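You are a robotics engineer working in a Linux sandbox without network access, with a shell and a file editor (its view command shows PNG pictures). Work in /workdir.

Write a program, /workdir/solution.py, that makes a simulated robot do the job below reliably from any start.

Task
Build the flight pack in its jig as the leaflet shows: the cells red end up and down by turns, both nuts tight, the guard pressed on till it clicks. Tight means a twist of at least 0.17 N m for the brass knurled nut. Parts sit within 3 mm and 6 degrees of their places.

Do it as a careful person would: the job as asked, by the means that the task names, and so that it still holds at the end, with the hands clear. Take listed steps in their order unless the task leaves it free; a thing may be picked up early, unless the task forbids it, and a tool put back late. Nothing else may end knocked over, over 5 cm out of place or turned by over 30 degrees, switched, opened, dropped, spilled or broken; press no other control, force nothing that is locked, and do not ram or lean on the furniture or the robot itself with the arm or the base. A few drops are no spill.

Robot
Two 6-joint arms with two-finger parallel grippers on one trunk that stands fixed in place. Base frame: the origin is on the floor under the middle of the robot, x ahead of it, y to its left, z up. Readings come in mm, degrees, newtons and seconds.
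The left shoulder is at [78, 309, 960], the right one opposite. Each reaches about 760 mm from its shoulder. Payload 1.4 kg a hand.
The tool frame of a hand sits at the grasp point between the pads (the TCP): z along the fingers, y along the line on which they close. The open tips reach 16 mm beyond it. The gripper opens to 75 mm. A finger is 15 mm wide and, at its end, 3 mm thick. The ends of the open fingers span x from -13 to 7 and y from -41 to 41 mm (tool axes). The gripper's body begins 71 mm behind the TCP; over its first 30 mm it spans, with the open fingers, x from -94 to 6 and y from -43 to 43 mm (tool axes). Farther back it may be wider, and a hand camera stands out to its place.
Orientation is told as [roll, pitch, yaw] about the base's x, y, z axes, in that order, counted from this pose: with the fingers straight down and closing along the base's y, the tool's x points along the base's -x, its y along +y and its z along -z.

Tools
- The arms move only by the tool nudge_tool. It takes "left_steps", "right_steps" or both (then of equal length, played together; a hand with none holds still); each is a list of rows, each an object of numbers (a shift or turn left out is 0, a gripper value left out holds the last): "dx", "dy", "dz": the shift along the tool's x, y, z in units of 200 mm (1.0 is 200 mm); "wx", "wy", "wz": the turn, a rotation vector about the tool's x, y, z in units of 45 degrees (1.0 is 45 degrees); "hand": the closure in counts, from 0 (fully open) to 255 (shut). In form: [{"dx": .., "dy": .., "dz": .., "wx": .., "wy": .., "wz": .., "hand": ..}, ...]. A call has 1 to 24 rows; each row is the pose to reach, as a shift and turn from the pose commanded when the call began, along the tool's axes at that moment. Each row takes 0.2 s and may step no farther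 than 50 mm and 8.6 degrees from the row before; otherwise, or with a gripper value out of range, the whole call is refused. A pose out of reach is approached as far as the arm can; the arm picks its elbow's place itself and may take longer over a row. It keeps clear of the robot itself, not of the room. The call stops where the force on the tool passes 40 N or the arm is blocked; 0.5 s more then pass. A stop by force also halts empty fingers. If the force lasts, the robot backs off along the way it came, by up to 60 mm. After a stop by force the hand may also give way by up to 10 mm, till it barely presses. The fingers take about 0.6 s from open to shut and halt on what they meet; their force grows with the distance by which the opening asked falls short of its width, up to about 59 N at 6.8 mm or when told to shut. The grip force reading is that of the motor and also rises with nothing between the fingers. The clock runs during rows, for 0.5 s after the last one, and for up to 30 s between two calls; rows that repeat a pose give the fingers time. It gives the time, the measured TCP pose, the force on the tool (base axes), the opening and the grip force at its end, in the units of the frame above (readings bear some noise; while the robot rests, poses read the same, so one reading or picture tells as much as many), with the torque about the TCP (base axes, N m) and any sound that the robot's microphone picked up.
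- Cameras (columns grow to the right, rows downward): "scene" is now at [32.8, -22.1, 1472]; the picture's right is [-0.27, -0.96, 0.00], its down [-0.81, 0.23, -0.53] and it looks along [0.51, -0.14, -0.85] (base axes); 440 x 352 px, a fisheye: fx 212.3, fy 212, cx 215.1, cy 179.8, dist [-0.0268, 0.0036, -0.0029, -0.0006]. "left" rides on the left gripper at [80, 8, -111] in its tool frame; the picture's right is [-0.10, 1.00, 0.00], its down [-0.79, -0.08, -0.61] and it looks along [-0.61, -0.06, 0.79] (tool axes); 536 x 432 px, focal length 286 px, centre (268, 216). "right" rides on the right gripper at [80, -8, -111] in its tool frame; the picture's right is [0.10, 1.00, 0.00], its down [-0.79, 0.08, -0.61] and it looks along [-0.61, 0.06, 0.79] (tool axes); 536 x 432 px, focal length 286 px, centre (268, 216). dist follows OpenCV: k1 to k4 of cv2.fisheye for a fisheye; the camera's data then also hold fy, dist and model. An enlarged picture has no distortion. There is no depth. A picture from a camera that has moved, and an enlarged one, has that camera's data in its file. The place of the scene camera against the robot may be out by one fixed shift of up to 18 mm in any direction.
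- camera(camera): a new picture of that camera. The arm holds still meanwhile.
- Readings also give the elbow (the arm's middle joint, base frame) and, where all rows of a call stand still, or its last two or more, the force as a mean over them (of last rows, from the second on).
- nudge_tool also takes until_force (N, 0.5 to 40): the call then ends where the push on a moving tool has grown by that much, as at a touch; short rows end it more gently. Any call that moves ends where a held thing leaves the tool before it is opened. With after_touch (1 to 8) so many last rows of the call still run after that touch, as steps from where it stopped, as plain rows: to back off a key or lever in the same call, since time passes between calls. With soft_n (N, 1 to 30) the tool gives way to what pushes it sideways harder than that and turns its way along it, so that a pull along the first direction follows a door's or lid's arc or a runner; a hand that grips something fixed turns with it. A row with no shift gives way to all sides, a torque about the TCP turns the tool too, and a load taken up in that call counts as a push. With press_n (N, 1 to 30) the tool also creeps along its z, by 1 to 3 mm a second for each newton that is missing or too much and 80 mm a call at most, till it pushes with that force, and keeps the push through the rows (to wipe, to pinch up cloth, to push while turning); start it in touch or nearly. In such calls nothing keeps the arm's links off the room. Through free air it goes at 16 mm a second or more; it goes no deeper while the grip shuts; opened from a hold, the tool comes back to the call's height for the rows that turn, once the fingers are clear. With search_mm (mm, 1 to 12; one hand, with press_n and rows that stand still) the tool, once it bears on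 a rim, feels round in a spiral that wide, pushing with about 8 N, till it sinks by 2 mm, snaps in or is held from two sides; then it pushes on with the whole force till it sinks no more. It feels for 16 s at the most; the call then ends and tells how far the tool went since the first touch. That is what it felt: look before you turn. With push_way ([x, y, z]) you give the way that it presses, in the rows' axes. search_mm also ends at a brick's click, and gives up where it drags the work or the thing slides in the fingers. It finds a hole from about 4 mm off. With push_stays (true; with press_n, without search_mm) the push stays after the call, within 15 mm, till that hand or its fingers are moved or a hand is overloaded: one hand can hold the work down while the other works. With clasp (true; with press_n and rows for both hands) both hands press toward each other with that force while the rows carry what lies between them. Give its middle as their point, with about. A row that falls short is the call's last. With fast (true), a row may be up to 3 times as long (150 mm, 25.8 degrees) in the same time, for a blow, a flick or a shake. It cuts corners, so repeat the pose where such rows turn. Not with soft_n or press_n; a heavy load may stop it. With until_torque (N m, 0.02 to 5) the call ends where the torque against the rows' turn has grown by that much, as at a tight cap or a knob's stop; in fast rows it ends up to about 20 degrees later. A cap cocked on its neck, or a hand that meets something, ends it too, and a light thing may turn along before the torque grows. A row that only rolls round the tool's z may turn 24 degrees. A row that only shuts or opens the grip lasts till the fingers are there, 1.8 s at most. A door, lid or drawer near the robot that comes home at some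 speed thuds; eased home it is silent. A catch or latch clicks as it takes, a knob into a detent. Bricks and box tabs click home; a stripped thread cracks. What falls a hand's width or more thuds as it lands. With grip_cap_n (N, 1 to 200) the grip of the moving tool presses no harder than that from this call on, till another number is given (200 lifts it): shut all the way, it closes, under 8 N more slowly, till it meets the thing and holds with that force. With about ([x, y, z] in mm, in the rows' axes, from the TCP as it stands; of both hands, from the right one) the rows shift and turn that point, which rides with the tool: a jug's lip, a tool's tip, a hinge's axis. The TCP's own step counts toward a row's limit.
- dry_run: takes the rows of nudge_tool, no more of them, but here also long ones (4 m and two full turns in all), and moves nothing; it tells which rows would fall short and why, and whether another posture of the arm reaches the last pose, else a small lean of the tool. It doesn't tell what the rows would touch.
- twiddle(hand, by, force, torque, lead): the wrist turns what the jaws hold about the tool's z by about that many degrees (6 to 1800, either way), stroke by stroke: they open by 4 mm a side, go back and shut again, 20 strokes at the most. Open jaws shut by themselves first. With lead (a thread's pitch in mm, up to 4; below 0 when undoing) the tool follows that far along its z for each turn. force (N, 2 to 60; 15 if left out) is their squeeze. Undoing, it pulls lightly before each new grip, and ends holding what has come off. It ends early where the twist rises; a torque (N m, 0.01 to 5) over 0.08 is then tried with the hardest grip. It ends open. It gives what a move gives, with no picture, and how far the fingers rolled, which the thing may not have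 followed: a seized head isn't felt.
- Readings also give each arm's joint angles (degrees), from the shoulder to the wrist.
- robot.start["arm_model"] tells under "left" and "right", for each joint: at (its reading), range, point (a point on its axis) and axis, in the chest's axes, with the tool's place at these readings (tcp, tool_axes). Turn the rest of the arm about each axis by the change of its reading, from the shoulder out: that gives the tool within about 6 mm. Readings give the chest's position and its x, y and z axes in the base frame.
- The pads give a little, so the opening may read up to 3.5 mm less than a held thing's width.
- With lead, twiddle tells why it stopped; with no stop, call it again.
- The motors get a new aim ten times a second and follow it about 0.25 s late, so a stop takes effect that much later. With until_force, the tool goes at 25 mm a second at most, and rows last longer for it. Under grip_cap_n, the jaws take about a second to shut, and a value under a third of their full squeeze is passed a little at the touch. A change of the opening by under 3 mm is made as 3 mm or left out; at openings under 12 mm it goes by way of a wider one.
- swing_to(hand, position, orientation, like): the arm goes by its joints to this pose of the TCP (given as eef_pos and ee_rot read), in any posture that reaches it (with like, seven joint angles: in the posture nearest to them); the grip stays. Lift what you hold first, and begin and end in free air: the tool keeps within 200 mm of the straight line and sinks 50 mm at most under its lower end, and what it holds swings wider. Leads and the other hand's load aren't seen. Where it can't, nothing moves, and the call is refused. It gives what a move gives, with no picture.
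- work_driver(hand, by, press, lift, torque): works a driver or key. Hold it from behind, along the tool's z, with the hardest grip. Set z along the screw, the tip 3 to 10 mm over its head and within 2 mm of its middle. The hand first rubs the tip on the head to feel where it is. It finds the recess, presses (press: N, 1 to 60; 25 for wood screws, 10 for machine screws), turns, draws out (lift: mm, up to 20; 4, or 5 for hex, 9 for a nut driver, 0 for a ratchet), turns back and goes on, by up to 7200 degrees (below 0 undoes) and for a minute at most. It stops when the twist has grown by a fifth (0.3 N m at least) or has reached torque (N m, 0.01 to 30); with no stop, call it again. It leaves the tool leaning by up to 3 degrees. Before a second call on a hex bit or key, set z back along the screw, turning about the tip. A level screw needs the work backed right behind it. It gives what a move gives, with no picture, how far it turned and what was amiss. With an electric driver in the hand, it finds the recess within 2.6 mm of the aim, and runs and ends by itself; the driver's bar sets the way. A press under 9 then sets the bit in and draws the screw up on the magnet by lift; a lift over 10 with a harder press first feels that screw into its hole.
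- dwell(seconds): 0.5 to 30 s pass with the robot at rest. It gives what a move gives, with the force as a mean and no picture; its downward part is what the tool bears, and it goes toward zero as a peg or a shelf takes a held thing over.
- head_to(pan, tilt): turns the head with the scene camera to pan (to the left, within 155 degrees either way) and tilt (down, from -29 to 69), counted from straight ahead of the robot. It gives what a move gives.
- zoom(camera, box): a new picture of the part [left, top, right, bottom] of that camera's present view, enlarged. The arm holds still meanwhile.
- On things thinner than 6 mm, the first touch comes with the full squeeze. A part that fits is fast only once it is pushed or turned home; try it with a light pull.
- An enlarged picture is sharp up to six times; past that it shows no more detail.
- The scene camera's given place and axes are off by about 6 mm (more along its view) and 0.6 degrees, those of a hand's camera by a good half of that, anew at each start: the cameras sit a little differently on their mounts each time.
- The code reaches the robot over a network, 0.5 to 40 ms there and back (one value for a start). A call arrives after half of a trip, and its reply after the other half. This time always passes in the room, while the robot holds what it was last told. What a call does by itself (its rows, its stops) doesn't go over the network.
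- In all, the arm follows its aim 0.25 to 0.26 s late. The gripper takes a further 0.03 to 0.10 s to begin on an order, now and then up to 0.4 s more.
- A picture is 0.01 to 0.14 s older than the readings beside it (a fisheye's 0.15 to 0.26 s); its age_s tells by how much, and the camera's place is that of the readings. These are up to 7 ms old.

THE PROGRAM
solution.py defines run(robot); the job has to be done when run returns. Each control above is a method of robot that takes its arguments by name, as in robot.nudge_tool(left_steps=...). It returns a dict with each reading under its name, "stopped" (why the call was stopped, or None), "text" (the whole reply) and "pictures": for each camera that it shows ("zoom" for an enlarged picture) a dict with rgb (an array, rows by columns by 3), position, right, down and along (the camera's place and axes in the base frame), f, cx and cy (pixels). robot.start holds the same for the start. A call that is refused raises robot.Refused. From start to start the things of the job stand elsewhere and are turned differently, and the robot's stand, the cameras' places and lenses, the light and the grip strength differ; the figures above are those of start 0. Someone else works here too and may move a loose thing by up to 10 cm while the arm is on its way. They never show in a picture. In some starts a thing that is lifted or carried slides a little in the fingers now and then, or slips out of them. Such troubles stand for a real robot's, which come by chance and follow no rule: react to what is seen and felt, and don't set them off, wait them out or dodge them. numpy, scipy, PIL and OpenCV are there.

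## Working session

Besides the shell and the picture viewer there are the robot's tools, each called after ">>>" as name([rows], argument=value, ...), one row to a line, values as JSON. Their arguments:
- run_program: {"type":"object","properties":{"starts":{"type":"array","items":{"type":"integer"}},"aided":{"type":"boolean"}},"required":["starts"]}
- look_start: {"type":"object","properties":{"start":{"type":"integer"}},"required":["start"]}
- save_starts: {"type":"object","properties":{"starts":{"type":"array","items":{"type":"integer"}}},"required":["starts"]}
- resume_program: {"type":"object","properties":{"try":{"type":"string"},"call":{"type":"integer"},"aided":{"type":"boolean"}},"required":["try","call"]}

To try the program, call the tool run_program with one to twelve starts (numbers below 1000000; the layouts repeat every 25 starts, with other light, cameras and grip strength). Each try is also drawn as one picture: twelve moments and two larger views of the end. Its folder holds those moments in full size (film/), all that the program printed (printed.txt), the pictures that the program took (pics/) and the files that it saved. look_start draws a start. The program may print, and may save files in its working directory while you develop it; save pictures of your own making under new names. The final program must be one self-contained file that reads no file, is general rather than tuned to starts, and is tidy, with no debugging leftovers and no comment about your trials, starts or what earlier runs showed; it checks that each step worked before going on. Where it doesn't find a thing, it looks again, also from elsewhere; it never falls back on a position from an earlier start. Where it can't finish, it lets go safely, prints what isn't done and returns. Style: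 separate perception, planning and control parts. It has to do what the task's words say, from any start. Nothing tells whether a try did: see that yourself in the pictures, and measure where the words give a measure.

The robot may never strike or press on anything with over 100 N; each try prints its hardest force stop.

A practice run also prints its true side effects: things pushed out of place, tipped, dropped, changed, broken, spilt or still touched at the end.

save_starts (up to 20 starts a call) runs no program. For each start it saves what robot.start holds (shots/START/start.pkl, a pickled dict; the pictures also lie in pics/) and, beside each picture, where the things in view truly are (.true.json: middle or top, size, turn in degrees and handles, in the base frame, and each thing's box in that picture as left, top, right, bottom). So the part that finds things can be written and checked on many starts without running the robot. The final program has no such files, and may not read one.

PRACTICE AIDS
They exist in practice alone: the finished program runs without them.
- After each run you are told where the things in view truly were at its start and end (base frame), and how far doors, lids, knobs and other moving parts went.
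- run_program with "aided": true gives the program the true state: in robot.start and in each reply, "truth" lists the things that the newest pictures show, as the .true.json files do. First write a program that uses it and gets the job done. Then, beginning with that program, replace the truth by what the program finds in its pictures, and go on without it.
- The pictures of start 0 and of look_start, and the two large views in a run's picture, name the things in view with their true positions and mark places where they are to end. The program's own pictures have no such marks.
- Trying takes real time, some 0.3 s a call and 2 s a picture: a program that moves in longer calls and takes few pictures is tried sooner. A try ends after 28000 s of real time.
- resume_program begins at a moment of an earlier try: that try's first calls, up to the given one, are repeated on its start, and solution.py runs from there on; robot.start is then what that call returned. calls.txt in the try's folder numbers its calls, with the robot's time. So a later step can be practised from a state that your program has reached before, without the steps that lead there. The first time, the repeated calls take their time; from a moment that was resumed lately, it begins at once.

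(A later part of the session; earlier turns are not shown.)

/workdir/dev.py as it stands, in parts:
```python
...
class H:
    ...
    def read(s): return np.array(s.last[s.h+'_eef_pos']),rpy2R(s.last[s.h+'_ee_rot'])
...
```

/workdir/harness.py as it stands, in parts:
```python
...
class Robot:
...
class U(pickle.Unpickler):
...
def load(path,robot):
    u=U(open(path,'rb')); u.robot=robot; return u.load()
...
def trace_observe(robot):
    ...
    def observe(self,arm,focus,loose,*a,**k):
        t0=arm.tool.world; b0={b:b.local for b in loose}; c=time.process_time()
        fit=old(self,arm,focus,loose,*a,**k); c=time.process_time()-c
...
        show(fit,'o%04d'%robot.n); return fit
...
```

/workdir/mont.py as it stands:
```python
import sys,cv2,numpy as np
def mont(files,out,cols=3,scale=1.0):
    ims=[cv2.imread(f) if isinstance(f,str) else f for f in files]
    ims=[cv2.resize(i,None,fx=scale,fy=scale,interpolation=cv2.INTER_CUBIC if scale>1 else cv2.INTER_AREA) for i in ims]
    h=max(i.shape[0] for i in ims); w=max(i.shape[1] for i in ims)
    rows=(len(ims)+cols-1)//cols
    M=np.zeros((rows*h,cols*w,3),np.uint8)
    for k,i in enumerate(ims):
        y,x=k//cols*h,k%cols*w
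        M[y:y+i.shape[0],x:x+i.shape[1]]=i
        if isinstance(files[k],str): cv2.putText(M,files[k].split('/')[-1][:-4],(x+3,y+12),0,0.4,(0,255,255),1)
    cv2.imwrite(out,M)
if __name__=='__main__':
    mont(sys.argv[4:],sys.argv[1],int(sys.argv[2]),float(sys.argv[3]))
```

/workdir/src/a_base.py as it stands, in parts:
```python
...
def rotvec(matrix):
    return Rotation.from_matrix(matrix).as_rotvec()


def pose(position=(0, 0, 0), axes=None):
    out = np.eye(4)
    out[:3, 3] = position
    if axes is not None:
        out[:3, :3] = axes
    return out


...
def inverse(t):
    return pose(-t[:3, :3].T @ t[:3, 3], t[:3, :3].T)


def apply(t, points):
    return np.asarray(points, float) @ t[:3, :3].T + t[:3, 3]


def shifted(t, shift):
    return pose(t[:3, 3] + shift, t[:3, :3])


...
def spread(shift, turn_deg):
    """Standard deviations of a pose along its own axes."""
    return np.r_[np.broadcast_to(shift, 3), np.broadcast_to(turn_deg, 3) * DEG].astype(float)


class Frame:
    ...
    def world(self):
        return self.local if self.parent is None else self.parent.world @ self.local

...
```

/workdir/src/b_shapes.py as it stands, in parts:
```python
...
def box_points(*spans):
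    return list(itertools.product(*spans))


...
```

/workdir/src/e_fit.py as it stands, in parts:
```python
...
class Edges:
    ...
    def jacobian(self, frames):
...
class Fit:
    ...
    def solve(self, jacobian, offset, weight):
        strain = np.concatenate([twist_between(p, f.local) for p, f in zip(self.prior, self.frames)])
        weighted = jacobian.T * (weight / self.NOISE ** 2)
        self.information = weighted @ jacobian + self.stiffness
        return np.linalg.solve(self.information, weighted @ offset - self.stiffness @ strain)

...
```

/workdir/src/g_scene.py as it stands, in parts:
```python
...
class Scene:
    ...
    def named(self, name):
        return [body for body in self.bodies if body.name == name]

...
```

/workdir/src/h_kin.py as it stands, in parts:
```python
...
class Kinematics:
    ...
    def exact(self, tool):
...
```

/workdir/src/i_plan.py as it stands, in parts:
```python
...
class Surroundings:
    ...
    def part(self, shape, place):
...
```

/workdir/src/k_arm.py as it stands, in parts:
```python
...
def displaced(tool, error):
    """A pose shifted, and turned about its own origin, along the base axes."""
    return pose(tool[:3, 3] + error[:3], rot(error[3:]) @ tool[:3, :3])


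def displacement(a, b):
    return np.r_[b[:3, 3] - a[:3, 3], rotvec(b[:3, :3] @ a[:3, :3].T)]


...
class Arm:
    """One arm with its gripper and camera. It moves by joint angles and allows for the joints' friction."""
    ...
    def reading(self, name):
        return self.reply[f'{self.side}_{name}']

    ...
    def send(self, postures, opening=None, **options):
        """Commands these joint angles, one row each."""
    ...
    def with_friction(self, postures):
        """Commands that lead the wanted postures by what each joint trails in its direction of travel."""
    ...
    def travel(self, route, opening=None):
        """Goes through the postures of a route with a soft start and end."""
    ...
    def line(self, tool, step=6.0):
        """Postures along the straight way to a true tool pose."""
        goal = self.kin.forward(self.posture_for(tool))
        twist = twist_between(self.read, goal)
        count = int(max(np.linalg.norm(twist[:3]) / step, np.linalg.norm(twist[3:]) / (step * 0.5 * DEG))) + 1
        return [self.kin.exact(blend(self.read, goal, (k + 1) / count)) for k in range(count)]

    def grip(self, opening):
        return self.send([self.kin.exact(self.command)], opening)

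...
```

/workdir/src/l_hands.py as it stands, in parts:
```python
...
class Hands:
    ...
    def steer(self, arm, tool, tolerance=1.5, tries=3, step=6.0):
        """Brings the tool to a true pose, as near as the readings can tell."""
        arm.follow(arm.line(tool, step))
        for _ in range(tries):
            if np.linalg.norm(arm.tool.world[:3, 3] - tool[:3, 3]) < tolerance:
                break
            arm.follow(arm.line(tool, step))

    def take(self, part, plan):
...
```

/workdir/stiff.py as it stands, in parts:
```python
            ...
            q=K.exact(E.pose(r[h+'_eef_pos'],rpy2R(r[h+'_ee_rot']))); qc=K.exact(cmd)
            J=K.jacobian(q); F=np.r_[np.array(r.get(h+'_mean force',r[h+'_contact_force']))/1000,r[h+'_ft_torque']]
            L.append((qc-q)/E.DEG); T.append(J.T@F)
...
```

```bash
cd /workdir; cat src/i_plan.py src/k_arm.py
```

```text
TIP = np.array([0.0, 0.0, 10.0])
TIP_CORNERS = np.array([[6.2, 0, 16], [-5.8, 0, 16], [-26.5, 0, -12.8]])
FULL_OPENING = 75.0
LEAST_ROOM = 5 * DEG
LEAST_GAP = 1.2


class Surroundings:
    """Tells how far the gripper and what it holds stay from the things on the table and from the room."""

    FAR = 40.0
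    FINGERS = FINGER_HULLS[1]
    FINGER_CORNERS = np.vstack([hull.corners for hull in FINGERS])
    PALM_CORNERS = np.vstack([hull.corners for hull in PALM_HULLS])

    def __init__(self, scene, without=(), extra=()):
        bodies = [body for body in [*scene.bodies, scene.leaflet, *extra] if body not in without]
        self.points = np.vstack([apply(body.world, body.shape.skin) for body in bodies]).astype(np.float32)
        self.walls = np.array([-inverse(wall)[0] for wall in scene.walls])

    def near(self, frame, low, high):
        local = (self.points - frame[:3, 3].astype(np.float32)) @ frame[:3, :3].astype(np.float32)
        return local[((local > low - self.FAR) & (local < high + self.FAR)).all(1)]

    def from_walls(self, points):
        return (points @ self.walls[:, :3].T + self.walls[:, 3]).min()

    def from_hulls(self, hulls, points):
        return min((points @ hull.planes[:, :3].T + hull.planes[:, 3]).max(1).min(initial=self.FAR) for hull in hulls)

    def gripper(self, tool, opening):
        """The bulky parts behind the fingers are given a wider berth."""
        local = self.near(tool, np.array([-100, -66, -200]), np.array([100, 66, 16]))
        folded = np.c_[local[:, 0], np.abs(local[:, 1]) - opening / 2, local[:, 2]]
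        fingers = self.FINGER_CORNERS + (0, opening / 2, 0)
        bulk = apply(tool, np.vstack([self.PALM_CORNERS, fingers[16:], fingers[16:] * (1, -1, 1)]))
        tips = apply(tool, np.vstack([fingers[:8], fingers[:8] * (1, -1, 1)]))
        bulk_gap = min(self.from_hulls(PALM_HULLS, local), bulk[:, 2].min() - TABLE_Z, self.from_walls(bulk))
        return min(self.from_hulls(self.FINGERS, folded), self.from_walls(tips), bulk_gap - 4)

    def part(self, shape, place):
        local = self.near(place, shape.low, shape.high)
        gap = self.FAR
        for p in shape.solids:
            out = np.abs(local - (p.x, p.y, (p.z0 + p.z1) / 2)) - (p.hx, p.hy, (p.z1 - p.z0) / 2)
            if p.round:
                out = np.c_[np.hypot(local[:, 0] - p.x, local[:, 1] - p.y) - p.r, out[:, 2]]
            gap = (np.linalg.norm(np.maximum(out, 0), axis=1) + np.minimum(out.max(1), 0)).min(initial=gap)
        return min(gap, self.from_walls(apply(place, shape.corners)))

    def travel(self, tool, opening, held):
        """Clearance in free flight, where the table counts as well."""
        gap = min(self.gripper(tool, opening), lowest_tip(tool) - TABLE_Z)
        if held is not None:
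            place = tool @ held.local
            gap = min(gap, self.part(held.shape, place), apply(place, held.shape.corners)[:, 2].min() - TABLE_Z)
        return gap


def lowest_tip(tools):
    return tools[..., 2, 3] + (tools[..., 2, :3] @ TIP_CORNERS.T).min(-1)


class Grasps:
    """The ways to hold a kind of part: tool poses in its frame, its width between the fingers, and a cost."""

    def __init__(self, spots, turns, leans=range(-50, 51, 5)):
        """Spots give where the fingertips go and what that costs; turns give the closing way and the width."""
        rows = []
        for (*point, cost), (turn, width), lean in itertools.product(spots, turns.items(), leans):
            axes = rot(UP * turn * DEG) @ rot((0, lean * DEG, 0)) @ FINGERS_DOWN
            rows.append((pose(point - axes @ TIP, axes), width, cost))
        self.holds, self.widths, self.costs = map(np.array, zip(*rows))


def bar_spots(heights):
    return [(x, 0, z, (x / 45) ** 2 + cost) for x in range(-60, 61, 15) for z, cost in heights.items()]


ANY_LEAN = range(-180, 180, 5)
FLAT_BAR_GRASPS = Grasps(bar_spots({7.8: 0, 9.6: 0.3, 11.5: 1.5}), {0: 27, 180: 27})
GRASPS = dict(
    shell=Grasps(bar_spots({18.5: 0, 21: 0.3}), {0: 27, 180: 27}), spacer=FLAT_BAR_GRASPS, cover=FLAT_BAR_GRASPS,
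    board=Grasps([(CONNECTOR_X, 0, 9.8, 0), (CONNECTOR_X, 0, 11.8, 0.3)], {0: 13.2, 90: 21, 180: 13.2, 270: 21}),
    cell=Grasps([(0, 0, 53, 0), (0, 0, 12, 0)], {0: 18}, ANY_LEAN),
    nut=Grasps([(0, 0, 8.6, 0), (0, 0, 10.6, 0.2)], {0: 22.3}, ANY_LEAN),
    guard=Grasps([(0, 0, 9, 0), (0, 0, 11, 0.2)], {0: 13.2, 90: 20.8, 180: 13.2, 270: 20.8}, ANY_LEAN))


def spins(name):
    count = SYMMETRY[name] or 36
    return np.array([flat_pose(0, 0, 0, 2 * np.pi * k / count) for k in range(count)])


class Stop:
    """A place where a part is taken or left, and how far the hand must rise over it."""

    def __init__(self, name, place, rise, around, taking):
        self.name, self.place, self.rise, self.around, self.taking = name, place, rise, around, taking
        self.gaps = {}

    def tools(self, picks=slice(None)):
        return (self.place @ spins(self.name))[None] @ GRASPS[self.name].holds[picks, None]

    def reach_costs(self, arm):
        return reach_costs(arm, self.tools(), self.rise)

    def clearance(self, grasp, spin):
        """The gripper's clearance on the way down, and the opening that gives the most of it."""
        if (grasp, spin) not in self.gaps:
            tool, width = self.tools([grasp])[0, spin], GRASPS[self.name].widths[grasp]
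            options = []
            for play in (9.0, 6.0, 3.5):
                gap = play
                for height in np.linspace(0, self.rise, 4):
                    gap = min(gap, self.around.gripper(shifted(tool, UP * height), width + 2 * play))
                    if gap < LEAST_GAP:
                        break
                options.append((gap, width + 2 * play))
                if gap >= 0.7 * play:
                    break
            self.gaps[grasp, spin] = max(options)
        return self.gaps[grasp, spin]

    def best_spin(self, grasp, costs):
        """The cheapest of the part's like-looking turns for a grasp: cost, tool pose and opening."""
        best = (np.inf, None, None)
        for spin in np.argsort(costs):
            if costs[spin] >= best[0]:
                break
            gap, opening = self.clearance(grasp, spin)
            cost = costs[spin] + 2.5 * max(0, 1 - gap / 6) ** 2
            if gap >= LEAST_GAP and cost < best[0]:
                best = (cost, self.tools([grasp])[0, spin], opening)
        return best


def reach_costs(arm, tools, rise):
    """Infinite where the arm cannot hold the tool so; low for an upright hand and joints far from their ends."""
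    tools = tools.copy()
    lean = np.arccos(np.clip(-tools[..., 2, 2], -1, 1))
    sound = (lean < 66 * DEG) & (np.abs(tools[..., 2, 1]) < 0.2) & (lowest_tip(tools) > TABLE_Z + 0.9)
    tools[..., :3, 3] -= arm.errors.base_shift
    room = arm.kin.solve(tools)[1]
    tools[..., 2, 3] += rise
    room = np.minimum(room, arm.kin.solve(tools)[1])
    cost = 3 * np.maximum(0, 1 - room / (20 * DEG)) ** 2 + (lean / (42 * DEG)) ** 4 + 0.5 * (lean / (42 * DEG)) ** 2
    return np.where(sound & (room > LEAST_ROOM), cost, np.inf)


class Transfer:
    """One arm takes a part with one grasp and leaves it elsewhere."""

    def __init__(self, arm, grasp, cost, source, taking, target, leaving):
        self.arm, self.cost, self.source, self.target = arm, cost, source, target
        self.width = GRASPS[source.name].widths[grasp]
        _, self.take_tool, self.take_opening = taking
        _, self.leave_tool, self.leave_opening = leaving


def plan_transfer(arms, source, target, limit=np.inf):
    """The cheapest way to move a part between two stops with one grasp, or None."""
    best, options = None, []
    for arm in arms:
        take, leave = source.reach_costs(arm), target.reach_costs(arm)
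        own = GRASPS[source.name].costs + (0.25 if arm.parked else 0)
        bound = own + take.min(1) + 1.5 * leave.min(1)
        options += [(bound[k], own[k], k, arm, take[k], leave[k]) for k in np.flatnonzero(np.isfinite(bound))]
    for bound, own, grasp, arm, take, leave in sorted(options, key=lambda option: option[0]):
        if bound >= limit:
            break
        taking = source.best_spin(grasp, take)
        if np.isfinite(taking[0]):
            leaving = target.best_spin(grasp, leave)
            cost = own + taking[0] + 1.5 * leaving[0]
            if cost < limit:
                best, limit = Transfer(arm, grasp, cost, source, taking, target, leaving), cost
    return best


def raised_posture(kin, q, level, tuck, held):
    """The posture with the elbow bent further and the shoulder tipped back till hand and part are above a level."""
    for lift in np.arange(0, 50, 2) * DEG:
        out = q + np.array([0, -lift - tuck / 2, tuck, lift - tuck / 2, 0, 0])
        out = np.clip(out, kin.limits[:, 0] + LEAST_ROOM, kin.limits[:, 1] - LEAST_ROOM)
        tool = kin.forward(out)
        lowest = lowest_tip(tool)
        if held is not None:
            lowest = min(lowest, apply(tool @ held.local, held.shape.corners)[:, 2].min())
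        if lowest >= TABLE_Z + level:
            break
    return out


def leg_clearance(arm, around, a, b, wanted):
    """How much the clearance along a straight leg in joint space falls short of what is wanted at each end."""
    count = int(np.abs((b - a) * (500, 500, 450, 300, 260, 130)).sum() / 14) + 2
    shortfall = 0.0
    start, end = arm.error_at(a), arm.error_at(b)
    for share in np.linspace(0, 1, count):
        tool = displaced(arm.kin.forward(a + (b - a) * share), start + (end - start) * share)
        need = min(wanted[0] + 4 * count * share, wanted[1] + 4 * count * (1 - share), TRAVEL_GAP)
        shortfall = max(shortfall, need - around.travel(tool, arm.opening, arm.held))
        if shortfall > 12:
            break
    return shortfall


TRAVEL_GAP = 20.0


def plan_route(arm, around, goal):
    """Postures that take the arm to a goal posture clear of everything, as low and direct as may be."""
    ends = [arm.q, goal]
    gaps = [min(around.travel(arm.true_tool(q), arm.opening, arm.held) - 3, TRAVEL_GAP) for q in ends]
    if leg_clearance(arm, around, *ends, gaps) <= 0:
        return [goal]
    routes = []
    for level, tucks in itertools.product((45, 75, 105, 130, 160, 200), ((0, 0), (20, 0), (0, 20), (30, 30))):
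        vias = [raised_posture(arm.kin, q, level, tuck * DEG, arm.held) for q, tuck in zip(ends, tucks)]
        shortfall = leg_clearance(arm, around, *vias, (TRAVEL_GAP, TRAVEL_GAP))
        if shortfall <= 12:
            shortfall = max(shortfall, *(leg_clearance(arm, around, q, via, (gap, TRAVEL_GAP))
                                         for q, via, gap in zip(ends, vias, gaps)))
        if shortfall <= 0:
            return [*vias, goal]
        routes.append((shortfall, [*vias, goal]))
    shortfall, route = min(routes, key=lambda item: item[0])
    if shortfall > 12:
        raise Trouble('no clear way for the arm')
    return route


# ======================================================================================
# Control
# ======================================================================================

def displaced(tool, error):
    """A pose shifted, and turned about its own origin, along the base axes."""
    return pose(tool[:3, 3] + error[:3], rot(error[3:]) @ tool[:3, :3])


def displacement(a, b):
    return np.r_[b[:3, 3] - a[:3, 3], rotvec(b[:3, :3] @ a[:3, :3].T)]


class ArmErrors:
    """Learns from the pictures how the tool's true pose differs from the one that the motors tell.

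    It is a Gaussian process over postures: a misplaced base, joint offsets that vary smoothly, and a local rest.
    """

    BASE = spread((12, 12, 4), (0.3, 0.3, 0.7)) ** 2
    JOINT_OFFSET = (np.array([0.6, 0.8, 0.8, 1.8, 1.8, 1.8]) * DEG) ** 2
    JOINT_CHANGE = (np.array([0.15, 0.3, 0.3, 0.5, 0.5, 0.5]) * DEG) ** 2
    LOCAL = spread(0.7, 0.25) ** 2
    PIVOT = np.array([500.0, 0.0, TABLE_Z])

    def __init__(self, kin):
        self.kin, self.samples = kin, []
        self.base_shift = np.zeros(3)

    def features(self, q):
        lever = skew(self.kin.forward(q)[:3, 3] - self.PIVOT)
        return np.block([[np.eye(3), -lever], [np.zeros((3, 3)), np.eye(3)]]), self.kin.jacobian(q)

    def kernel(self, a, b):
        (qa, na, base_a, joints_a), (qb, nb, base_b, joints_b) = a, b
        apart = ((qa[:, None] - qb) ** 2).sum(-1)
        joints = self.JOINT_OFFSET + self.JOINT_CHANGE * np.exp(-apart / (2 * 0.7 ** 2))[..., None]
        local = np.exp(-np.sqrt(apart) / 0.3 - np.abs(na[:, None] - nb) / 6)
        out = (np.einsum('aik,k,bjk->aibj', base_a, self.BASE, base_b, optimize=True)
               + np.einsum('aik,abk,bjk->aibj', joints_a, joints, joints_b, optimize=True)
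               + np.einsum('ab,ij->aibj', local, np.diag(self.LOCAL)))
        return out.reshape(6 * len(qa), -1)

    def add(self, q, error, covariance):
        number = self.samples[-1][1] + 1 if self.samples else 0
        self.samples.append((q, number, *self.features(q), error, covariance))
        if len(self.samples) > 45:
            postures = np.array([sample[0] for sample in self.samples])
            nearest = [np.linalg.norm(postures[k + 1:] - postures[k], axis=1).min() for k in range(len(postures) - 6)]
            del self.samples[int(np.argmin(nearest))]
        *self.inputs, errors, noises = map(np.array, zip(*self.samples))
        self.precision = np.linalg.inv(self.kernel(self.inputs, self.inputs) + block_diag(*noises))
        self.weights = self.precision @ errors.ravel()
        self.base_shift = (self.BASE * (self.inputs[2].reshape(-1, 6).T @ self.weights))[:3]

    def predict(self, q):
        """The expected error at a posture, and its covariance."""
        number = self.samples[-1][1] + 0.3 if self.samples else 0
        here = [np.array([item]) for item in (q, number, *self.features(q))]
        own = self.kernel(here, here)
        if not self.samples:
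            return np.zeros(6), own
        link = self.kernel(here, self.inputs)
        return link @ self.weights, own - link @ self.precision @ link.T


class Arm:
    """One arm with its gripper and camera. It moves by joint angles and allows for the joints' friction."""

    FRICTION = np.array([0.45, 1.4, 0.65, 0.62, 0.62, 0.65]) * DEG
    ROW_SPAN = np.array([3.6, 3.6, 4.5, 6.0, 6.0, 7.0]) * DEG

    def __init__(self, robot, side):
        self.robot, self.side = robot, side
        self.kin = Kinematics(robot.start, side)
        self.errors = ArmErrors(self.kin)
        self.tool = Frame(np.eye(4))
        self.jaws = {sign: Frame(np.eye(4), self.tool) for sign in (-1, 1)}
        self.fingers = [Body('finger', hull, np.eye(4), self.jaws[sign])
                        for sign in (-1, 1) for hull in FINGER_HULLS[sign]]
        self.bodies = self.fingers + [Body('palm', hull, np.eye(4), self.tool) for hull in PALM_HULLS]
        self.held, self.parked = None, False
        self.sag, self.friction = np.zeros(6), self.FRICTION.copy()
        self.take_readings(robot.start)
        self.command = self.read
        self.camera = Frame(inverse(self.read) @ camera_pose(robot.start['pictures'][side]), self.tool)
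        sign = 1 if side == 'left' else -1
        self.park_posture = self.kin.exact(pose((200, 480 * sign, 980), rot(UP * sign * 45 * DEG) @ FINGERS_DOWN))

    def reading(self, name):
        return self.reply[f'{self.side}_{name}']

    def take_readings(self, reply):
        self.reply = reply
        axes = Rotation.from_euler('xyz', self.reading('ee_rot'), degrees=True).as_matrix() @ FINGERS_DOWN
        self.read = pose(self.reading('eef_pos'), axes)
        self.q = self.kin.exact(self.read)
        self.opening = self.reading('width')
        self.tool.local = displaced(self.read, self.error_at(self.q))
        for sign, jaw in self.jaws.items():
            jaw.local = pose((0, sign * self.opening / 2, 0))

    def error_at(self, q):
        return self.errors.predict(q)[0]

    def true_tool(self, q):
        return displaced(self.kin.forward(q), self.error_at(q))

    def posture_for(self, tool):
        """The joint readings at which the tool truly has that pose."""
        q = self.q if np.abs(self.kin.solve(tool)[0] - self.q).max() < 0.2 else self.kin.solve(tool)[0]
        for _ in range(3):
            q = self.kin.exact(displaced(tool, -self.error_at(q)))
        return q

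    def send(self, postures, opening=None, **options):
        """Commands these joint angles, one row each."""
        aims = [self.kin.forward(q) for q in postures]
        poses = []
        for before, after in zip([self.command] + aims, aims):
            twist = twist_between(before, after)
            count = int(max(np.linalg.norm(twist[:3]) / 48, np.linalg.norm(twist[3:]) / (8.2 * DEG))) + 1
            poses += [blend(before, after, (k + 1) / count) for k in range(count)]
        for first in range(0, len(poses), 24):
            rows = []
            for aim in poses[first:first + 24]:
                values = twist_between(self.command, aim) / np.repeat([200, 45 * DEG], 3)
                rows.append(dict(zip(('dx', 'dy', 'dz', 'wx', 'wy', 'wz'), map(float, values))))
                if opening is not None:
                    rows[-1]['hand'] = int(np.clip(round(255 * (1 - opening / FULL_OPENING)), 0, 255))
            self.take_readings(self.robot.nudge_tool(**{f'{self.side}_steps': rows}, **options))
            self.command = aim
            if self.reply['stopped']:
                break
        self.parked = False
        return self.reply

    def with_friction(self, postures):
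        """Commands that lead the wanted postures by what each joint trails in its direction of travel."""
        out, way = [], np.zeros(6)
        path = np.array([self.q, *postures])
        for k, q in enumerate(postures):
            ahead = path[min(k + 2, len(postures))] - path[k]
            way = np.where(np.abs(ahead) > 0.03 * DEG, np.sign(ahead), way)
            out.append(q + self.sag + way * self.friction)
        return out, way

    def follow(self, postures, opening=None, **options):
        """Goes along the postures, then rests with no pull on the joints."""
        commands, way = self.with_friction(postures)
        return self.send(commands + [commands[-1]] * 2 + [postures[-1] + self.sag], opening, **options)

    def travel(self, route, opening=None):
        """Goes through the postures of a route with a soft start and end."""
        corners = np.array([self.q, *route])
        marks = np.r_[0, np.cumsum(np.abs(np.diff(corners, axis=0) / self.ROW_SPAN).max(1) + 1e-6)]
        count = int(marks[-1]) + 4
        speed = np.minimum(1, np.minimum(np.arange(1, count + 1), np.arange(count, 0, -1)) / 4)
        along = np.cumsum(speed) / speed.sum() * marks[-1]
        return self.follow(list(np.array([np.interp(along, marks, column) for column in corners.T]).T), opening)

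    def line(self, tool, step=6.0):
        """Postures along the straight way to a true tool pose."""
        goal = self.kin.forward(self.posture_for(tool))
        twist = twist_between(self.read, goal)
        count = int(max(np.linalg.norm(twist[:3]) / step, np.linalg.norm(twist[3:]) / (step * 0.5 * DEG))) + 1
        return [self.kin.exact(blend(self.read, goal, (k + 1) / count)) for k in range(count)]

    def grip(self, opening):
        return self.send([self.kin.exact(self.command)], opening)

    def wide_view(self):
        self.lens = self.robot.camera(camera=self.side)['pictures'][self.side]
        return View(self.lens, self.camera)

    def close_view(self, wide, points):
        """An enlarged picture of these points, or None where it would add little to the wide one."""
        box = zoom_box(wide.project(points), wide.size, wide.size[0] / 4)
        if box[2] - box[0] < 0.7 * wide.size[0]:
            view = View(self.robot.zoom(camera=self.side, box=box)['pictures']['zoom'], self.camera)
            return view

    def tool_spread(self):
        """How well the tool's pose is known, along its own axes."""
        axes = block_diag(*[self.read[:3, :3]] * 2)
        return np.sqrt(np.diag(axes.T @ self.errors.predict(self.q)[1] @ axes))

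    def learn(self, covariance):
        """Takes the tool frame's present pose as measured."""
        axes = block_diag(*[self.tool.local[:3, :3]] * 2)
        noise = axes @ covariance @ axes.T + np.diag(spread(0.15, 0.06) ** 2)
        self.errors.add(self.q, displacement(self.read, self.tool.local), noise)
```

```bash
cd /workdir; cat src/l_hands.py harness.py eng.py solution.py
```

```text
IN_HAND = spread((2.5, 1.0, 2.5), (1.5, 4, 1.5))


class Hands:
    """Looks and moves that the assembly steps are made of."""

    def __init__(self, robot, scene):
        self.robot, self.scene = robot, scene
        self.arms = [Arm(robot, side) for side in ('left', 'right')]

    def park(self, arm):
        if not arm.parked:
            self.fly(arm, arm.park_posture)
            arm.parked = True

    def fly(self, arm, posture, opening=None):
        for other in self.arms:
            if other is not arm:
                self.park(other)
        around = Surroundings(self.scene, without=[arm.held])
        arm.travel(plan_route(arm, around, posture), opening)

    def calibrate(self, arm):
        """Finds the hand camera's place from the fingers, and the hand's place from the things on the table."""
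        jig = self.scene.named('jig')[0].centre
        way = unit((jig - arm.kin.base) * (1, 1, 0))
        axes = rot(UP * np.arctan2(way[1], way[0])) @ rot((0, -10 * DEG, 0)) @ FINGERS_DOWN
        spot = arm.kin.base * (1, 1, 0) + way * 390 + UP * (TABLE_Z + 190)
        self.fly(arm, arm.kin.exact(pose(spot, axes)), FULL_OPENING)
        wide = arm.wide_view()
        tips = apply(arm.tool.world, box_points((-20, 8), (-50, 50), (-15, 18)))
        views = [view for view in (wide, arm.close_view(wide, tips)) if view]
        ends = [body for body in arm.fingers if body.shape.high[2] > -20]
        Fit(views, ends, arm.bodies, {arm.camera: spread((2.5, 2.5, 5), 0.3)}).refine(16, 10, 5, 3, 2)
        things = self.scene.bodies
        fit = Fit([wide], things, things + arm.bodies, {arm.tool: arm.tool_spread()})
        fit.coarse(60).refine(16, 10, 6, 3, 2)
        arm.learn(fit.covariance(arm.tool))

    def observe(self, arm, focus, loose, head=False):
        """Fits the hand and the loose bodies to new pictures of the focus points; nearby things serve as marks."""
        middle = focus.mean(0)
        marks = [body for body in self.scene.bodies
                 if body not in loose and np.linalg.norm(body.outline - middle, axis=1).min() < 170]
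        targets, bodies = [*loose, *marks], self.scene.bodies + arm.bodies
        doubt = arm.tool_spread() * 1.5
        free = {arm.tool: doubt, **{body: spread((0.6, 0.6, 0.05), (0.05, 0.05, 0.2)) for body in marks}, **loose}
        wide = arm.wide_view()
        views = [wide] + ([self.scene.view(focus)] if head else [])
        fit = Fit(views, targets, bodies, free)
        fit.refine(12, 7, 3)
        close = arm.close_view(wide, focus)
        if close:
            views.append(close)
        fit.refine(5, 3, 2)
        arm.learn(fit.covariance(arm.tool))
        return fit

    def steer(self, arm, tool, tolerance=1.5, tries=3, step=6.0):
        """Brings the tool to a true pose, as near as the readings can tell."""
        arm.follow(arm.line(tool, step))
        for _ in range(tries):
            if np.linalg.norm(arm.tool.world[:3, 3] - tool[:3, 3]) < tolerance:
                break
            arm.follow(arm.line(tool, step))

    def take(self, part, plan):
        arm = plan.arm
        hold = inverse(part.world) @ plan.take_tool
        self.fly(arm, arm.posture_for(shifted(plan.take_tool, UP * plan.source.rise)), plan.take_opening)
        for height in (plan.source.rise * 0.5, 0):
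            self.observe(arm, part.outline, {part: spread((3, 3, 0.05), (0.05, 0.05, 2))})
            self.steer(arm, shifted(part.world @ hold, UP * height))
        self.observe(arm, part.outline, {part: spread((1, 1, 0.05), (0.05, 0.05, 1))})
        arm.grip(0)
        part.attach(arm.tool)
        arm.held = part
        self.steer(arm, shifted(arm.tool.world, UP * plan.source.rise), 4)
        self.observe(arm, part.outline, {part: spread(2.5, 3)})
        return plan.leave_tool @ inverse(hold)


import sys,time,pickle,copyreg,io,numpy as np,cv2
sys.path.insert(0,'/workdir')
import eng
from mont import mont
E=eng.load(); VERB=int(open('/workdir/verb').read())
class Robot:
    def __init__(s,robot,base=0): s.r=robot; s.n=base; s.start=robot.start; s.Refused=robot.Refused; s.last=robot.start; s.truth=robot.start.get('truth'); s.log=[]; s.t=robot.start.get('time_s',0)
    def __getattr__(s,n):
        def f(**k):
            r=getattr(s.r,n)(**k); s.n+=1; s.t=r.get('time_s',s.t)
            if r.get('truth'): s.truth=r['truth']
            s.log.append((s.n,n,k,{a:b for a,b in r.items() if a!='pictures'})); return r
        return f
class P(pickle.Pickler):
    def persistent_id(s,o):
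        if isinstance(o,Robot): return ('robot',)
        for k,v in E.SHAPES.items():
            if o is v: return ('shape',k)
class U(pickle.Unpickler):
    def persistent_load(s,p): return s.robot if p[0]=='robot' else E.SHAPES[p[1]]
def save(robot,obj,tag=''):
    with open(f'ck_{robot.n:04d}{tag}.pkl','wb') as f: P(f).dump(obj)
    print('checkpoint',robot.n,tag)
def load(path,robot):
    u=U(open(path,'rb')); u.robot=robot; return u.load()
def show(fit,name,scale=1):
    ims=[eng.draw(E,v,fit.targets,fit.bodies,scale) for v in fit.views]; mont(ims,name+'.jpg',len(ims))
def tw(a,b):
    d=E.displacement(a,b); return np.r_[d[:3],d[3:]/E.DEG]
def trace_observe(robot):
    old=E.Hands.observe
    def observe(self,arm,focus,loose,*a,**k):
        t0=arm.tool.world; b0={b:b.local for b in loose}; c=time.process_time()
        fit=old(self,arm,focus,loose,*a,**k); c=time.process_time()-c
        if VERB: print('  obs',robot.n,'tool',tw(t0,arm.tool.world),*['%s %s sup %.2f/%d'%(b.name,(E.twist_between(b0[b],b.local)/np.repeat([1,E.DEG],3)).round(1),*fit.support(b)) for b in loose],'%.1fs'%c)
        show(fit,'o%04d'%robot.n); return fit
    E.Hands.observe=observe
import types,glob,sys,numpy as np,cv2
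np.set_printoptions(precision=2,suppress=True,linewidth=200)
def load(files=None):
    E=types.ModuleType('E'); sys.modules['E']=E
    for f in sorted(glob.glob('/workdir/src/*.py')):
        if files is None or f.split('/')[-1][0] in files: exec(compile(open(f).read(),f,'exec'),E.__dict__)
    return E
def draw(E,view,targets,bodies,scale=2,edges=None):
    im=cv2.resize(np.ascontiguousarray(view.raw[:,:,::-1]),None,fx=scale,fy=scale,interpolation=cv2.INTER_CUBIC)
    e=E.Edges(view,targets,bodies)
    if len(e):
        e.search(3); o,t=e.choose(np.zeros(len(e)),1.5)
        for p,tt,w in zip(e.pixels,t,e.weight):
            c=((p+0.5)*scale-0.5)*16
            cv2.circle(im,(int(c[0]),int(c[1])),int(16*(1.2 if w>0.3 else 0.6)),(0,255,0) if tt>0.16 else (255,0,255),-1,cv2.LINE_AA,4)
    return im
import sys,time; sys.path.insert(0,'/workdir')
from dev import *
np.set_printoptions(precision=2,suppress=True,linewidth=200)
def run(robot):
    robot=Log(robot)
    h=H(robot,'right')
    h.swing([520,-120,860],[0,-25,25])
    qc=h.arm.ik(h.p,h.R)[0]
    h.goq(qc,hold=5)
    e=np.radians([0,.4,0,0,0,0])
    for j,(st,n) in enumerate([(.08,14),(.25,18),(.15,18),(.15,16),(.15,16),(.15,16)]):
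        for d in list(range(1,n+1))+list(range(n-1,-1,-1)):
            q=qc.copy(); q[j]+=np.radians(d*st)
            s=e if j!=1 else np.radians([0,0,0,0,.5,.5])
            h.rows([h.arm.fk(q+s*a) for a in(1,-1,0)])
    robot.save()
```

```bash
cd /workdir; ls runs/013_start1 | head -30; python3 -c "
import json,glob
f=sorted(glob.glob('shots/1/pics/*.true.json'))[0]
d=json.load(open(f)); print(type(d)); 
for x in (d if isinstance(d,list) else d.get('things',d))[:30]: print(json.dumps(x)[:230])"
```

```text
calleft.jpg
calls.txt
calright.jpg
ck_0051.pkl
film
film.png
o0021.jpg
o0024.jpg
o0029.jpg
o0032.jpg
o0035.jpg
o0041.jpg
o0047.jpg
pics
printed.txt
solution.py
<class 'dict'>
{"name": "cell shell", "centre": [388.0, -329.0, 786.0], "size": [168.0, 27.0, 93.0], "yaw": -90.0, "tilt": 0, "foot_top_z": [740.0, 833.0]}
{"name": "lithium cell", "centre": [478.0, 164.0, 776.0], "size": [18.0, 18.0, 65.0], "yaw": -90.0, "tilt": 0, "foot_top_z": [744.0, 809.0], "box": [62, 254, 95, 288]}
{"name": "lithium cell", "centre": [478.0, 216.0, 776.0], "size": [18.0, 18.0, 65.0], "yaw": -90.0, "tilt": 180, "foot_top_z": [744.0, 809.0], "box": [106, 254, 122, 269]}
{"name": "lithium cell", "centre": [534.0, 113.0, 776.0], "size": [18.0, 18.0, 65.0], "yaw": -90.0, "tilt": 0, "foot_top_z": [744.0, 809.0], "box": [48, 283, 79, 312]}
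{"name": "lithium cell", "centre": [534.0, 216.0, 776.0], "size": [18.0, 18.0, 65.0], "yaw": -90.0, "tilt": 180, "foot_top_z": [744.0, 809.0]}
{"name": "lithium cell", "centre": [478.0, 112.0, 776.0], "size": [18.0, 18.0, 65.0], "yaw": -90.0, "tilt": 0, "foot_top_z": [744.0, 809.0], "box": [27, 254, 63, 288]}
{"name": "orange spacer frame", "centre": [456.0, -311.0, 745.0], "size": [168.0, 27.0, 10.0], "yaw": -90.0, "tilt": 0, "foot_top_z": [740.0, 750.0]}
{"name": "green contact board", "centre": [623.0, -288.0, 750.0], "size": [168.0, 27.0, 20.0], "yaw": -31.0, "tilt": 0, "foot_top_z": [740.0, 760.0]}
{"name": "blue pack cover", "centre": [398.0, -81.0, 745.0], "size": [168.0, 27.0, 10.0], "yaw": -68.0, "tilt": 0, "foot_top_z": [740.0, 750.0]}
{"name": "brass knurled nut", "centre": [428.0, 72.0, 746.0], "size": [23.0, 23.0, 13.0], "yaw": 86.0, "tilt": 0, "foot_top_z": [740.0, 753.0], "box": [8, 222, 29, 237]}
{"name": "brass knurled nut", "centre": [413.0, 194.0, 746.0], "size": [23.0, 23.0, 13.0], "yaw": -107.0, "tilt": 0, "foot_top_z": [740.0, 753.0], "box": [83, 212, 103, 228]}
{"name": "red connector guard", "centre": [446.0, 288.0, 747.0], "size": [21.0, 14.0, 14.0], "yaw": -82.0, "tilt": 0, "foot_top_z": [740.0, 754.0]}
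```

View /workdir/runs/013_start1/o0047.jpg

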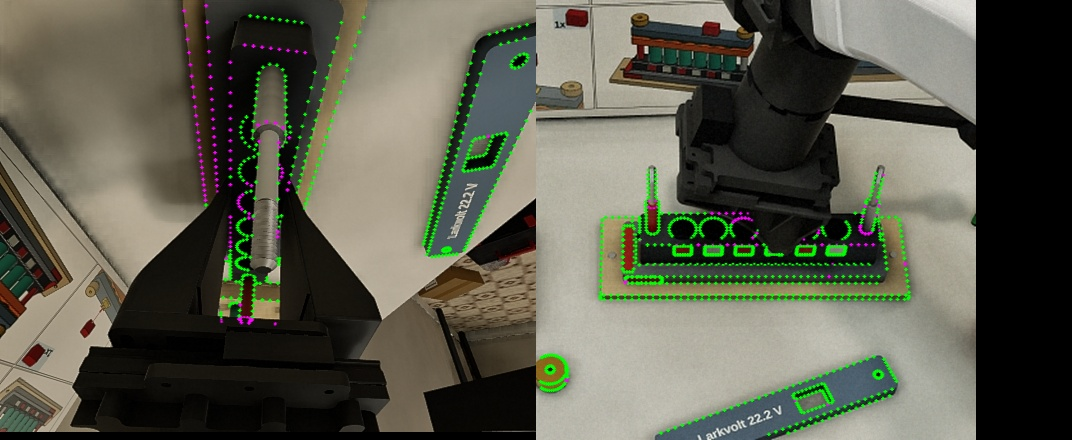

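```bash
cd /workdir; cat runs/013_start1/solution.py; tail -30 runs/013_start1/printed.txt | cut -c1-260
```

```text
import sys; sys.path.insert(0,'/workdir')
from harness import *
def run(robot):
    robot=Robot(robot); trace_observe(robot)
    sc=E.Scene(robot); H=E.Hands(robot,sc)
    for arm in H.arms: arm.travel([arm.park_posture]); arm.parked=True
    sc.aim_head(); sc.survey()
    for arm in H.arms:
        m=arm.camera.local; H.calibrate(arm); print(arm.side,'mount',E.twist_between(m,arm.camera.local),'err',tw(arm.read,arm.tool.world),arm.errors.base_shift)
        show(E.Fit([E.View(arm.lens,arm.camera)],sc.bodies+arm.fingers,sc.bodies+arm.bodies,{arm.tool:np.ones(6)}),'cal'+arm.side)
    b=sc.named('shell')[0]; goal=sc.named('jig')[0].world@E.pose((0,0,5.5))
    plan=E.plan_transfer(H.arms,E.Stop(b.name,b.world,30,E.Surroundings(sc),True),E.Stop(b.name,goal,25,E.Surroundings(sc,[b],[E.Body(b.name,b.shape,goal)]),False))
    goal=H.take(b,plan); arm=plan.arm; print('width',arm.opening,arm.reading('grasp_force'))
    H.fly(arm,arm.posture_for(E.shifted(goal,E.UP*25)@E.inverse(b.local)))
    jig=sc.named('jig')[0]
    for h in(13,12,12):
        H.observe(arm,np.vstack([b.outline,jig.outline]),{b:E.spread(1.5,1.5)},head=True)
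        goal=jig.world@E.pose((0,0,5.5)); print('miss',tw(goal,b.world))
        H.steer(arm,E.shifted(goal,E.UP*h)@E.inverse(b.local),0.8); print('  after',tw(goal,b.world))
    save(robot,(H,arm,b,goal))
left mount [-0.94  0.85  3.1  -0.   -0.    0.  ] err [ 4.97  2.64 -2.08  1.57  2.28  1.39] [11.74 -3.33  0.82]
right mount [ 3.64  1.36  1.5  -0.    0.   -0.  ] err [ 2.05 -8.81 -0.74 -1.93 -0.63  0.8 ] [ 0.24 -3.03 -0.12]
  obs 21 tool [ 2.14  2.79  1.62  0.64 -0.32  0.07] shell [ 0.  -0.3 -0.  -0.  -0.  -0. ] sup 0.92/196 0.2s
  obs 24 tool [ 0.05 -0.48  0.34  0.09  0.01 -0.1 ] shell [-0.1  0.  -0.  -0.  -0.   0. ] sup 0.92/191 0.2s
  obs 29 tool [ 0.16  0.07 -0.06  0.    0.02 -0.02] shell [-0.1 -0.1 -0.  -0.  -0.   0. ] sup 0.90/160 0.2s
  obs 32 tool [-0.12 -0.15 -0.01  0.06  0.01  0.03] shell [-0.  -0.4  0.  -0.2  0.  -0.1] sup 0.86/150 0.2s
width 26.4 51.8
  obs 35 tool [ 1.2  -1.79  2.02 -0.77 -1.16  0.3 ] shell [-0.5  0.2  0.1 -0.1  0.3 -0.2] sup 0.75/461 0.4s
miss [-1.77 -3.4  19.77 -0.92 -0.16 -0.01]
  after [-1.59  0.03 12.78 -0.11  0.23  0.04]
  obs 41 tool [-0.04 -1.21 -2.64  0.03  0.66 -0.22] shell [ 0.5 -0.4 -0.2 -0.1  0.1  0.2] sup 0.84/468 0.4s
miss [-2.15 -1.74  9.96  0.    0.99  0.23]
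  after [-0.66 -1.36 10.13 -0.34  0.21 -0.18]
  obs 47 tool [ 0.45 -1.02 -0.79 -0.02  0.2  -0.13] shell [ 0.1  0.2  0.3  0.1 -0.2 -0. ] sup 0.84/435 0.4s
miss [-0.15 -2.48  9.6  -0.52  0.3  -0.33]
  after [ 0.74 -0.88 12.72 -0.32 -0.08 -0.06]
checkpoint 51 
```

```bash
cd /workdir
python3 - <<'EOF'
import re
p='src/k_arm.py'; s=open(p).read()
s=s.replace("""    FRICTION = np.array([0.45, 1.4, 0.65, 0.62, 0.62, 0.65]) * DEG
""","""    FRICTION = np.array([0.38, 1.4, 0.55, 0.52, 0.55, 0.6]) * DEG
    SCATTER = np.array([0.08, 0.25, 0.15, 0.1, 0.1, 0.2]) * DEG
    SHOULDER = np.eye(6)[1]
""")
s=s.replace("""        self.sag, self.friction = np.zeros(6), self.FRICTION.copy()
""","""        self.lags = np.array([-self.FRICTION, self.FRICTION])
""")
a=s.index("    def with_friction(self"); b=s.index("    def travel(self, route")
s=s[:a]+'''    def lead(self, way):
        """How far commands must lie from the readings for joints that move down (-1), rest (0) or move up (1)."""
        return self.lags.mean(0) + way * (self.lags[1] - self.lags[0]) / 2

    def finish(self, commands, goal, way, opening=None, free=True, **options):
        """Sends commands that end at a goal and then rest there; in free air it learns what each joint trails.

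        The robot ignores very small steps, so the last rows waver within the friction of the shoulder.
        """
        aim, rest = goal + self.lead(way), goal + self.lead(0)
        waver = self.SHOULDER * 0.5 * DEG
        ramp = [aim - way * waver * 2, aim - way * waver] if way[1] else [aim + waver, aim - waver]
        self.send([*commands, *ramp, aim, *[aim] * int(2 * abs(way[1])), rest + waver, rest], opening, **options)
        if free and not self.reply['stopped']:
            change = np.clip(goal - self.q, -0.5 * self.FRICTION, 0.5 * self.FRICTION) / 2
            self.lags += change * [way < 0, way > 0]
            self.lags = np.clip(self.lags, np.outer([-1.9, 0.3], self.FRICTION), np.outer([-0.3, 1.9], self.FRICTION))

    def follow(self, postures, opening=None, **options):
        """Goes along the postures, leading each joint by what it trails in its direction of travel."""
        commands, way = [], np.zeros(6)
        path = np.array([self.q, *postures])
        for k, q in enumerate(postures):
            ahead = path[min(k + 2, len(postures))] - path[k]
            way = np.where(np.abs(ahead) > 0.03 * DEG, np.sign(ahead), way)
            commands.append(q + self.lead(way))
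        self.finish(commands, postures[-1], way, opening, **options)

    def trim(self, change, **options):
        """Turns some joints by a little and leaves the others at rest."""
        self.finish([], self.q + change, np.sign(change), **options)

    def best_trim(self, miss, slopes):
        """The change of few joints that is likely to leave the least of a miss; each one that moves adds scatter."""
        options = []
        for moving in map(np.array, box_points(*[(False, True)] * 6)[1:]):
            j = slopes[:, moving]
            step = -np.linalg.solve(j.T @ j + np.eye(moving.sum()) / (3 * DEG) ** 2, j.T @ miss)
            change = np.zeros(6)
            change[moving] = step
            left = ((miss + j @ step) ** 2).sum() + ((j * self.SCATTER[moving]) ** 2).sum()
            options.append((left + (step ** 2).sum() / (3 * DEG) ** 2, change))
        return min(options, key=lambda option: option[0])[1]

    def slopes(self, measure):
        """A measure of the tool's true pose, and how it changes with each joint."""
        tool = self.tool.world
        value = measure(tool)
        moves = self.kin.jacobian(self.q).T * 1e-4
        return value, np.array([(measure(displaced(tool, move)) - value) / 1e-4 for move in moves]).T

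'''+s[b:]
s=s.replace("""    def grip(self, opening):
        return self.send([self.kin.exact(self.command)], opening)
""","""    def grip(self, opening):
        self.send([self.q + self.lead(0)], opening)
""")
open(p,'w').write(s)

p='src/l_hands.py'; s=open(p).read()
s=s.replace('''class Hands:
''','''class Seat(Frame):
    """Where a part belongs on its base, how far above that it first meets the base, and the play that it has there."""

    def __init__(self, part, base, place, entry, play):
        super().__init__(inverse(base.world) @ place, base)
        self.part, self.entry, self.play = part, entry, play
        self.foot = UP * (0 if place[2, 2] > 0 else part.shape.high[2])
        self.half = part.shape.high[:2]
        turning = self.half[0] / play if SYMMETRY[part.name] else 0
        self.weights = np.array([1 / play, 1 / play, 0, 1 / (3 * DEG), max(self.half[0] / 3, 1 / (3 * DEG)), turning])

    def miss(self, place):
        """Shift and turn of the part from its seat, along the base's axes."""
        goal, axes = self.world, self.parent.world[:3, :3]
        return np.r_[(apply(place, self.foot) - apply(goal, self.foot)) @ axes,
                     rotvec(place[:3, :3] @ goal[:3, :3].T) @ axes]

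    @property
    def height(self):
        return self.miss(self.part.world)[2]

    def tool_at(self, height):
        return shifted(self.world, UP * height) @ inverse(self.part.local)

    def landing(self, arm):
        """The weighted miss with which the part would come down if the shoulder alone turned, and its slopes."""
        miss, slopes = arm.slopes(lambda tool: self.miss(tool @ self.part.local))
        miss[2] -= self.entry
        arc = slopes[:, 1] / slopes[2, 1]
        return self.weights * (miss - arc * miss[2]), self.weights[:, None] * (slopes - np.outer(arc, slopes[2]))


class Hands:
''')
a=s.index("    def steer(self"); b=s.index("    def take(self")
s=s[:a]+'''    def steer(self, arm, tool, tolerance=1.5, tries=4, step=6.0):
        """Brings the tool to a true pose, as near as the readings can tell."""
        if np.linalg.norm(arm.tool.world[:3, 3] - tool[:3, 3]) > 4:
            arm.follow(arm.line(tool, step))
        weights = 1 / spread(tolerance, tolerance * 1.2)
        for _ in range(tries):
            miss, slopes = arm.slopes(lambda at: weights * displacement(tool, at))
            if np.linalg.norm(miss) < 1:
                break
            arm.trim(arm.best_trim(miss, slopes))

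    def align(self, arm, seat, hover=5.0, tolerance=0.5, tries=12):
        """Trims the joints till the part would land in its seat; tells whether nothing had to be done."""
        for count in range(tries):
            miss, slopes = seat.landing(arm)
            height, rise = arm.slopes(lambda tool: seat.miss(tool @ seat.part.local)[2:3] - seat.entry - hover)
            if np.linalg.norm(miss) < tolerance * (1 + count / tries) and abs(height[0]) < hover - 1.5:
                return count == 0
            arm.trim(arm.best_trim(np.r_[miss, height / 4], np.vstack([slopes, rise / 4])))
        return False

    def land(self, arm, seat, depth):
        """Lowers the part with the shoulder alone, so that friction keeps the other joints as they are."""
        height, rise = arm.slopes(lambda tool: seat.miss(tool @ seat.part.local)[2:3] - seat.entry + depth)
        change = -arm.SHOULDER * height[0] / rise[0, 1]
        way = np.sign(change)
        count = int(abs(height[0]) / 2.5) + 1
        arm.send([arm.q + arm.lead(way) + change * min(1, k / count) for k in range(count + 3)])

'''+s[b:]
open(p,'w').write(s)
EOF
cat > solution.py <<'EOF'
import sys; sys.path.insert(0,'/workdir')
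from harness import *
def run(robot):
    robot=Robot(robot,51); trace_observe(robot)
    H,arm,b,goal=load('/workdir/runs/013_start1/ck_0051.pkl',robot)
    for a in H.arms: a.lags=np.array([-a.FRICTION,a.FRICTION])
    jig=H.scene.named('jig')[0]
    seat=E.Seat(b,jig,jig.world@E.pose((0,0,5.5)),9,0.6)
    old=E.Arm.trim
    def trim(self,change,**k):
        q=self.q; old(self,change,**k)
        print('   trim',change/E.DEG,'got',(self.q-q)/E.DEG,'land',seat.landing(self)[0],'h %.1f'%(seat.height-seat.entry))
    E.Arm.trim=trim
    D=np.repeat([1,E.DEG],3)
    for attempt in range(3):
        for look in range(4):
            H.observe(arm,np.vstack([b.outline,jig.outline]),{b:E.spread(1,1)},head=True)
            print('look',seat.miss(b.world)/D,'land',seat.landing(arm)[0])
            if H.align(arm,seat): break
        q=arm.q
        H.land(arm,seat,5); print('landed',seat.miss(b.world)/D,'dq',(arm.q-q)/E.DEG,'F',arm.reading('contact_force'),robot.t)
        H.observe(arm,np.vstack([b.outline,jig.outline]),{b:E.spread(1,1)},head=True)
        print('seen',seat.miss(b.world)/D)
        H.land(arm,seat,-6); print('lifted',seat.miss(b.world)/D)
    print(arm.lags/E.DEG)
EOF
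```

```text
(no output)
```

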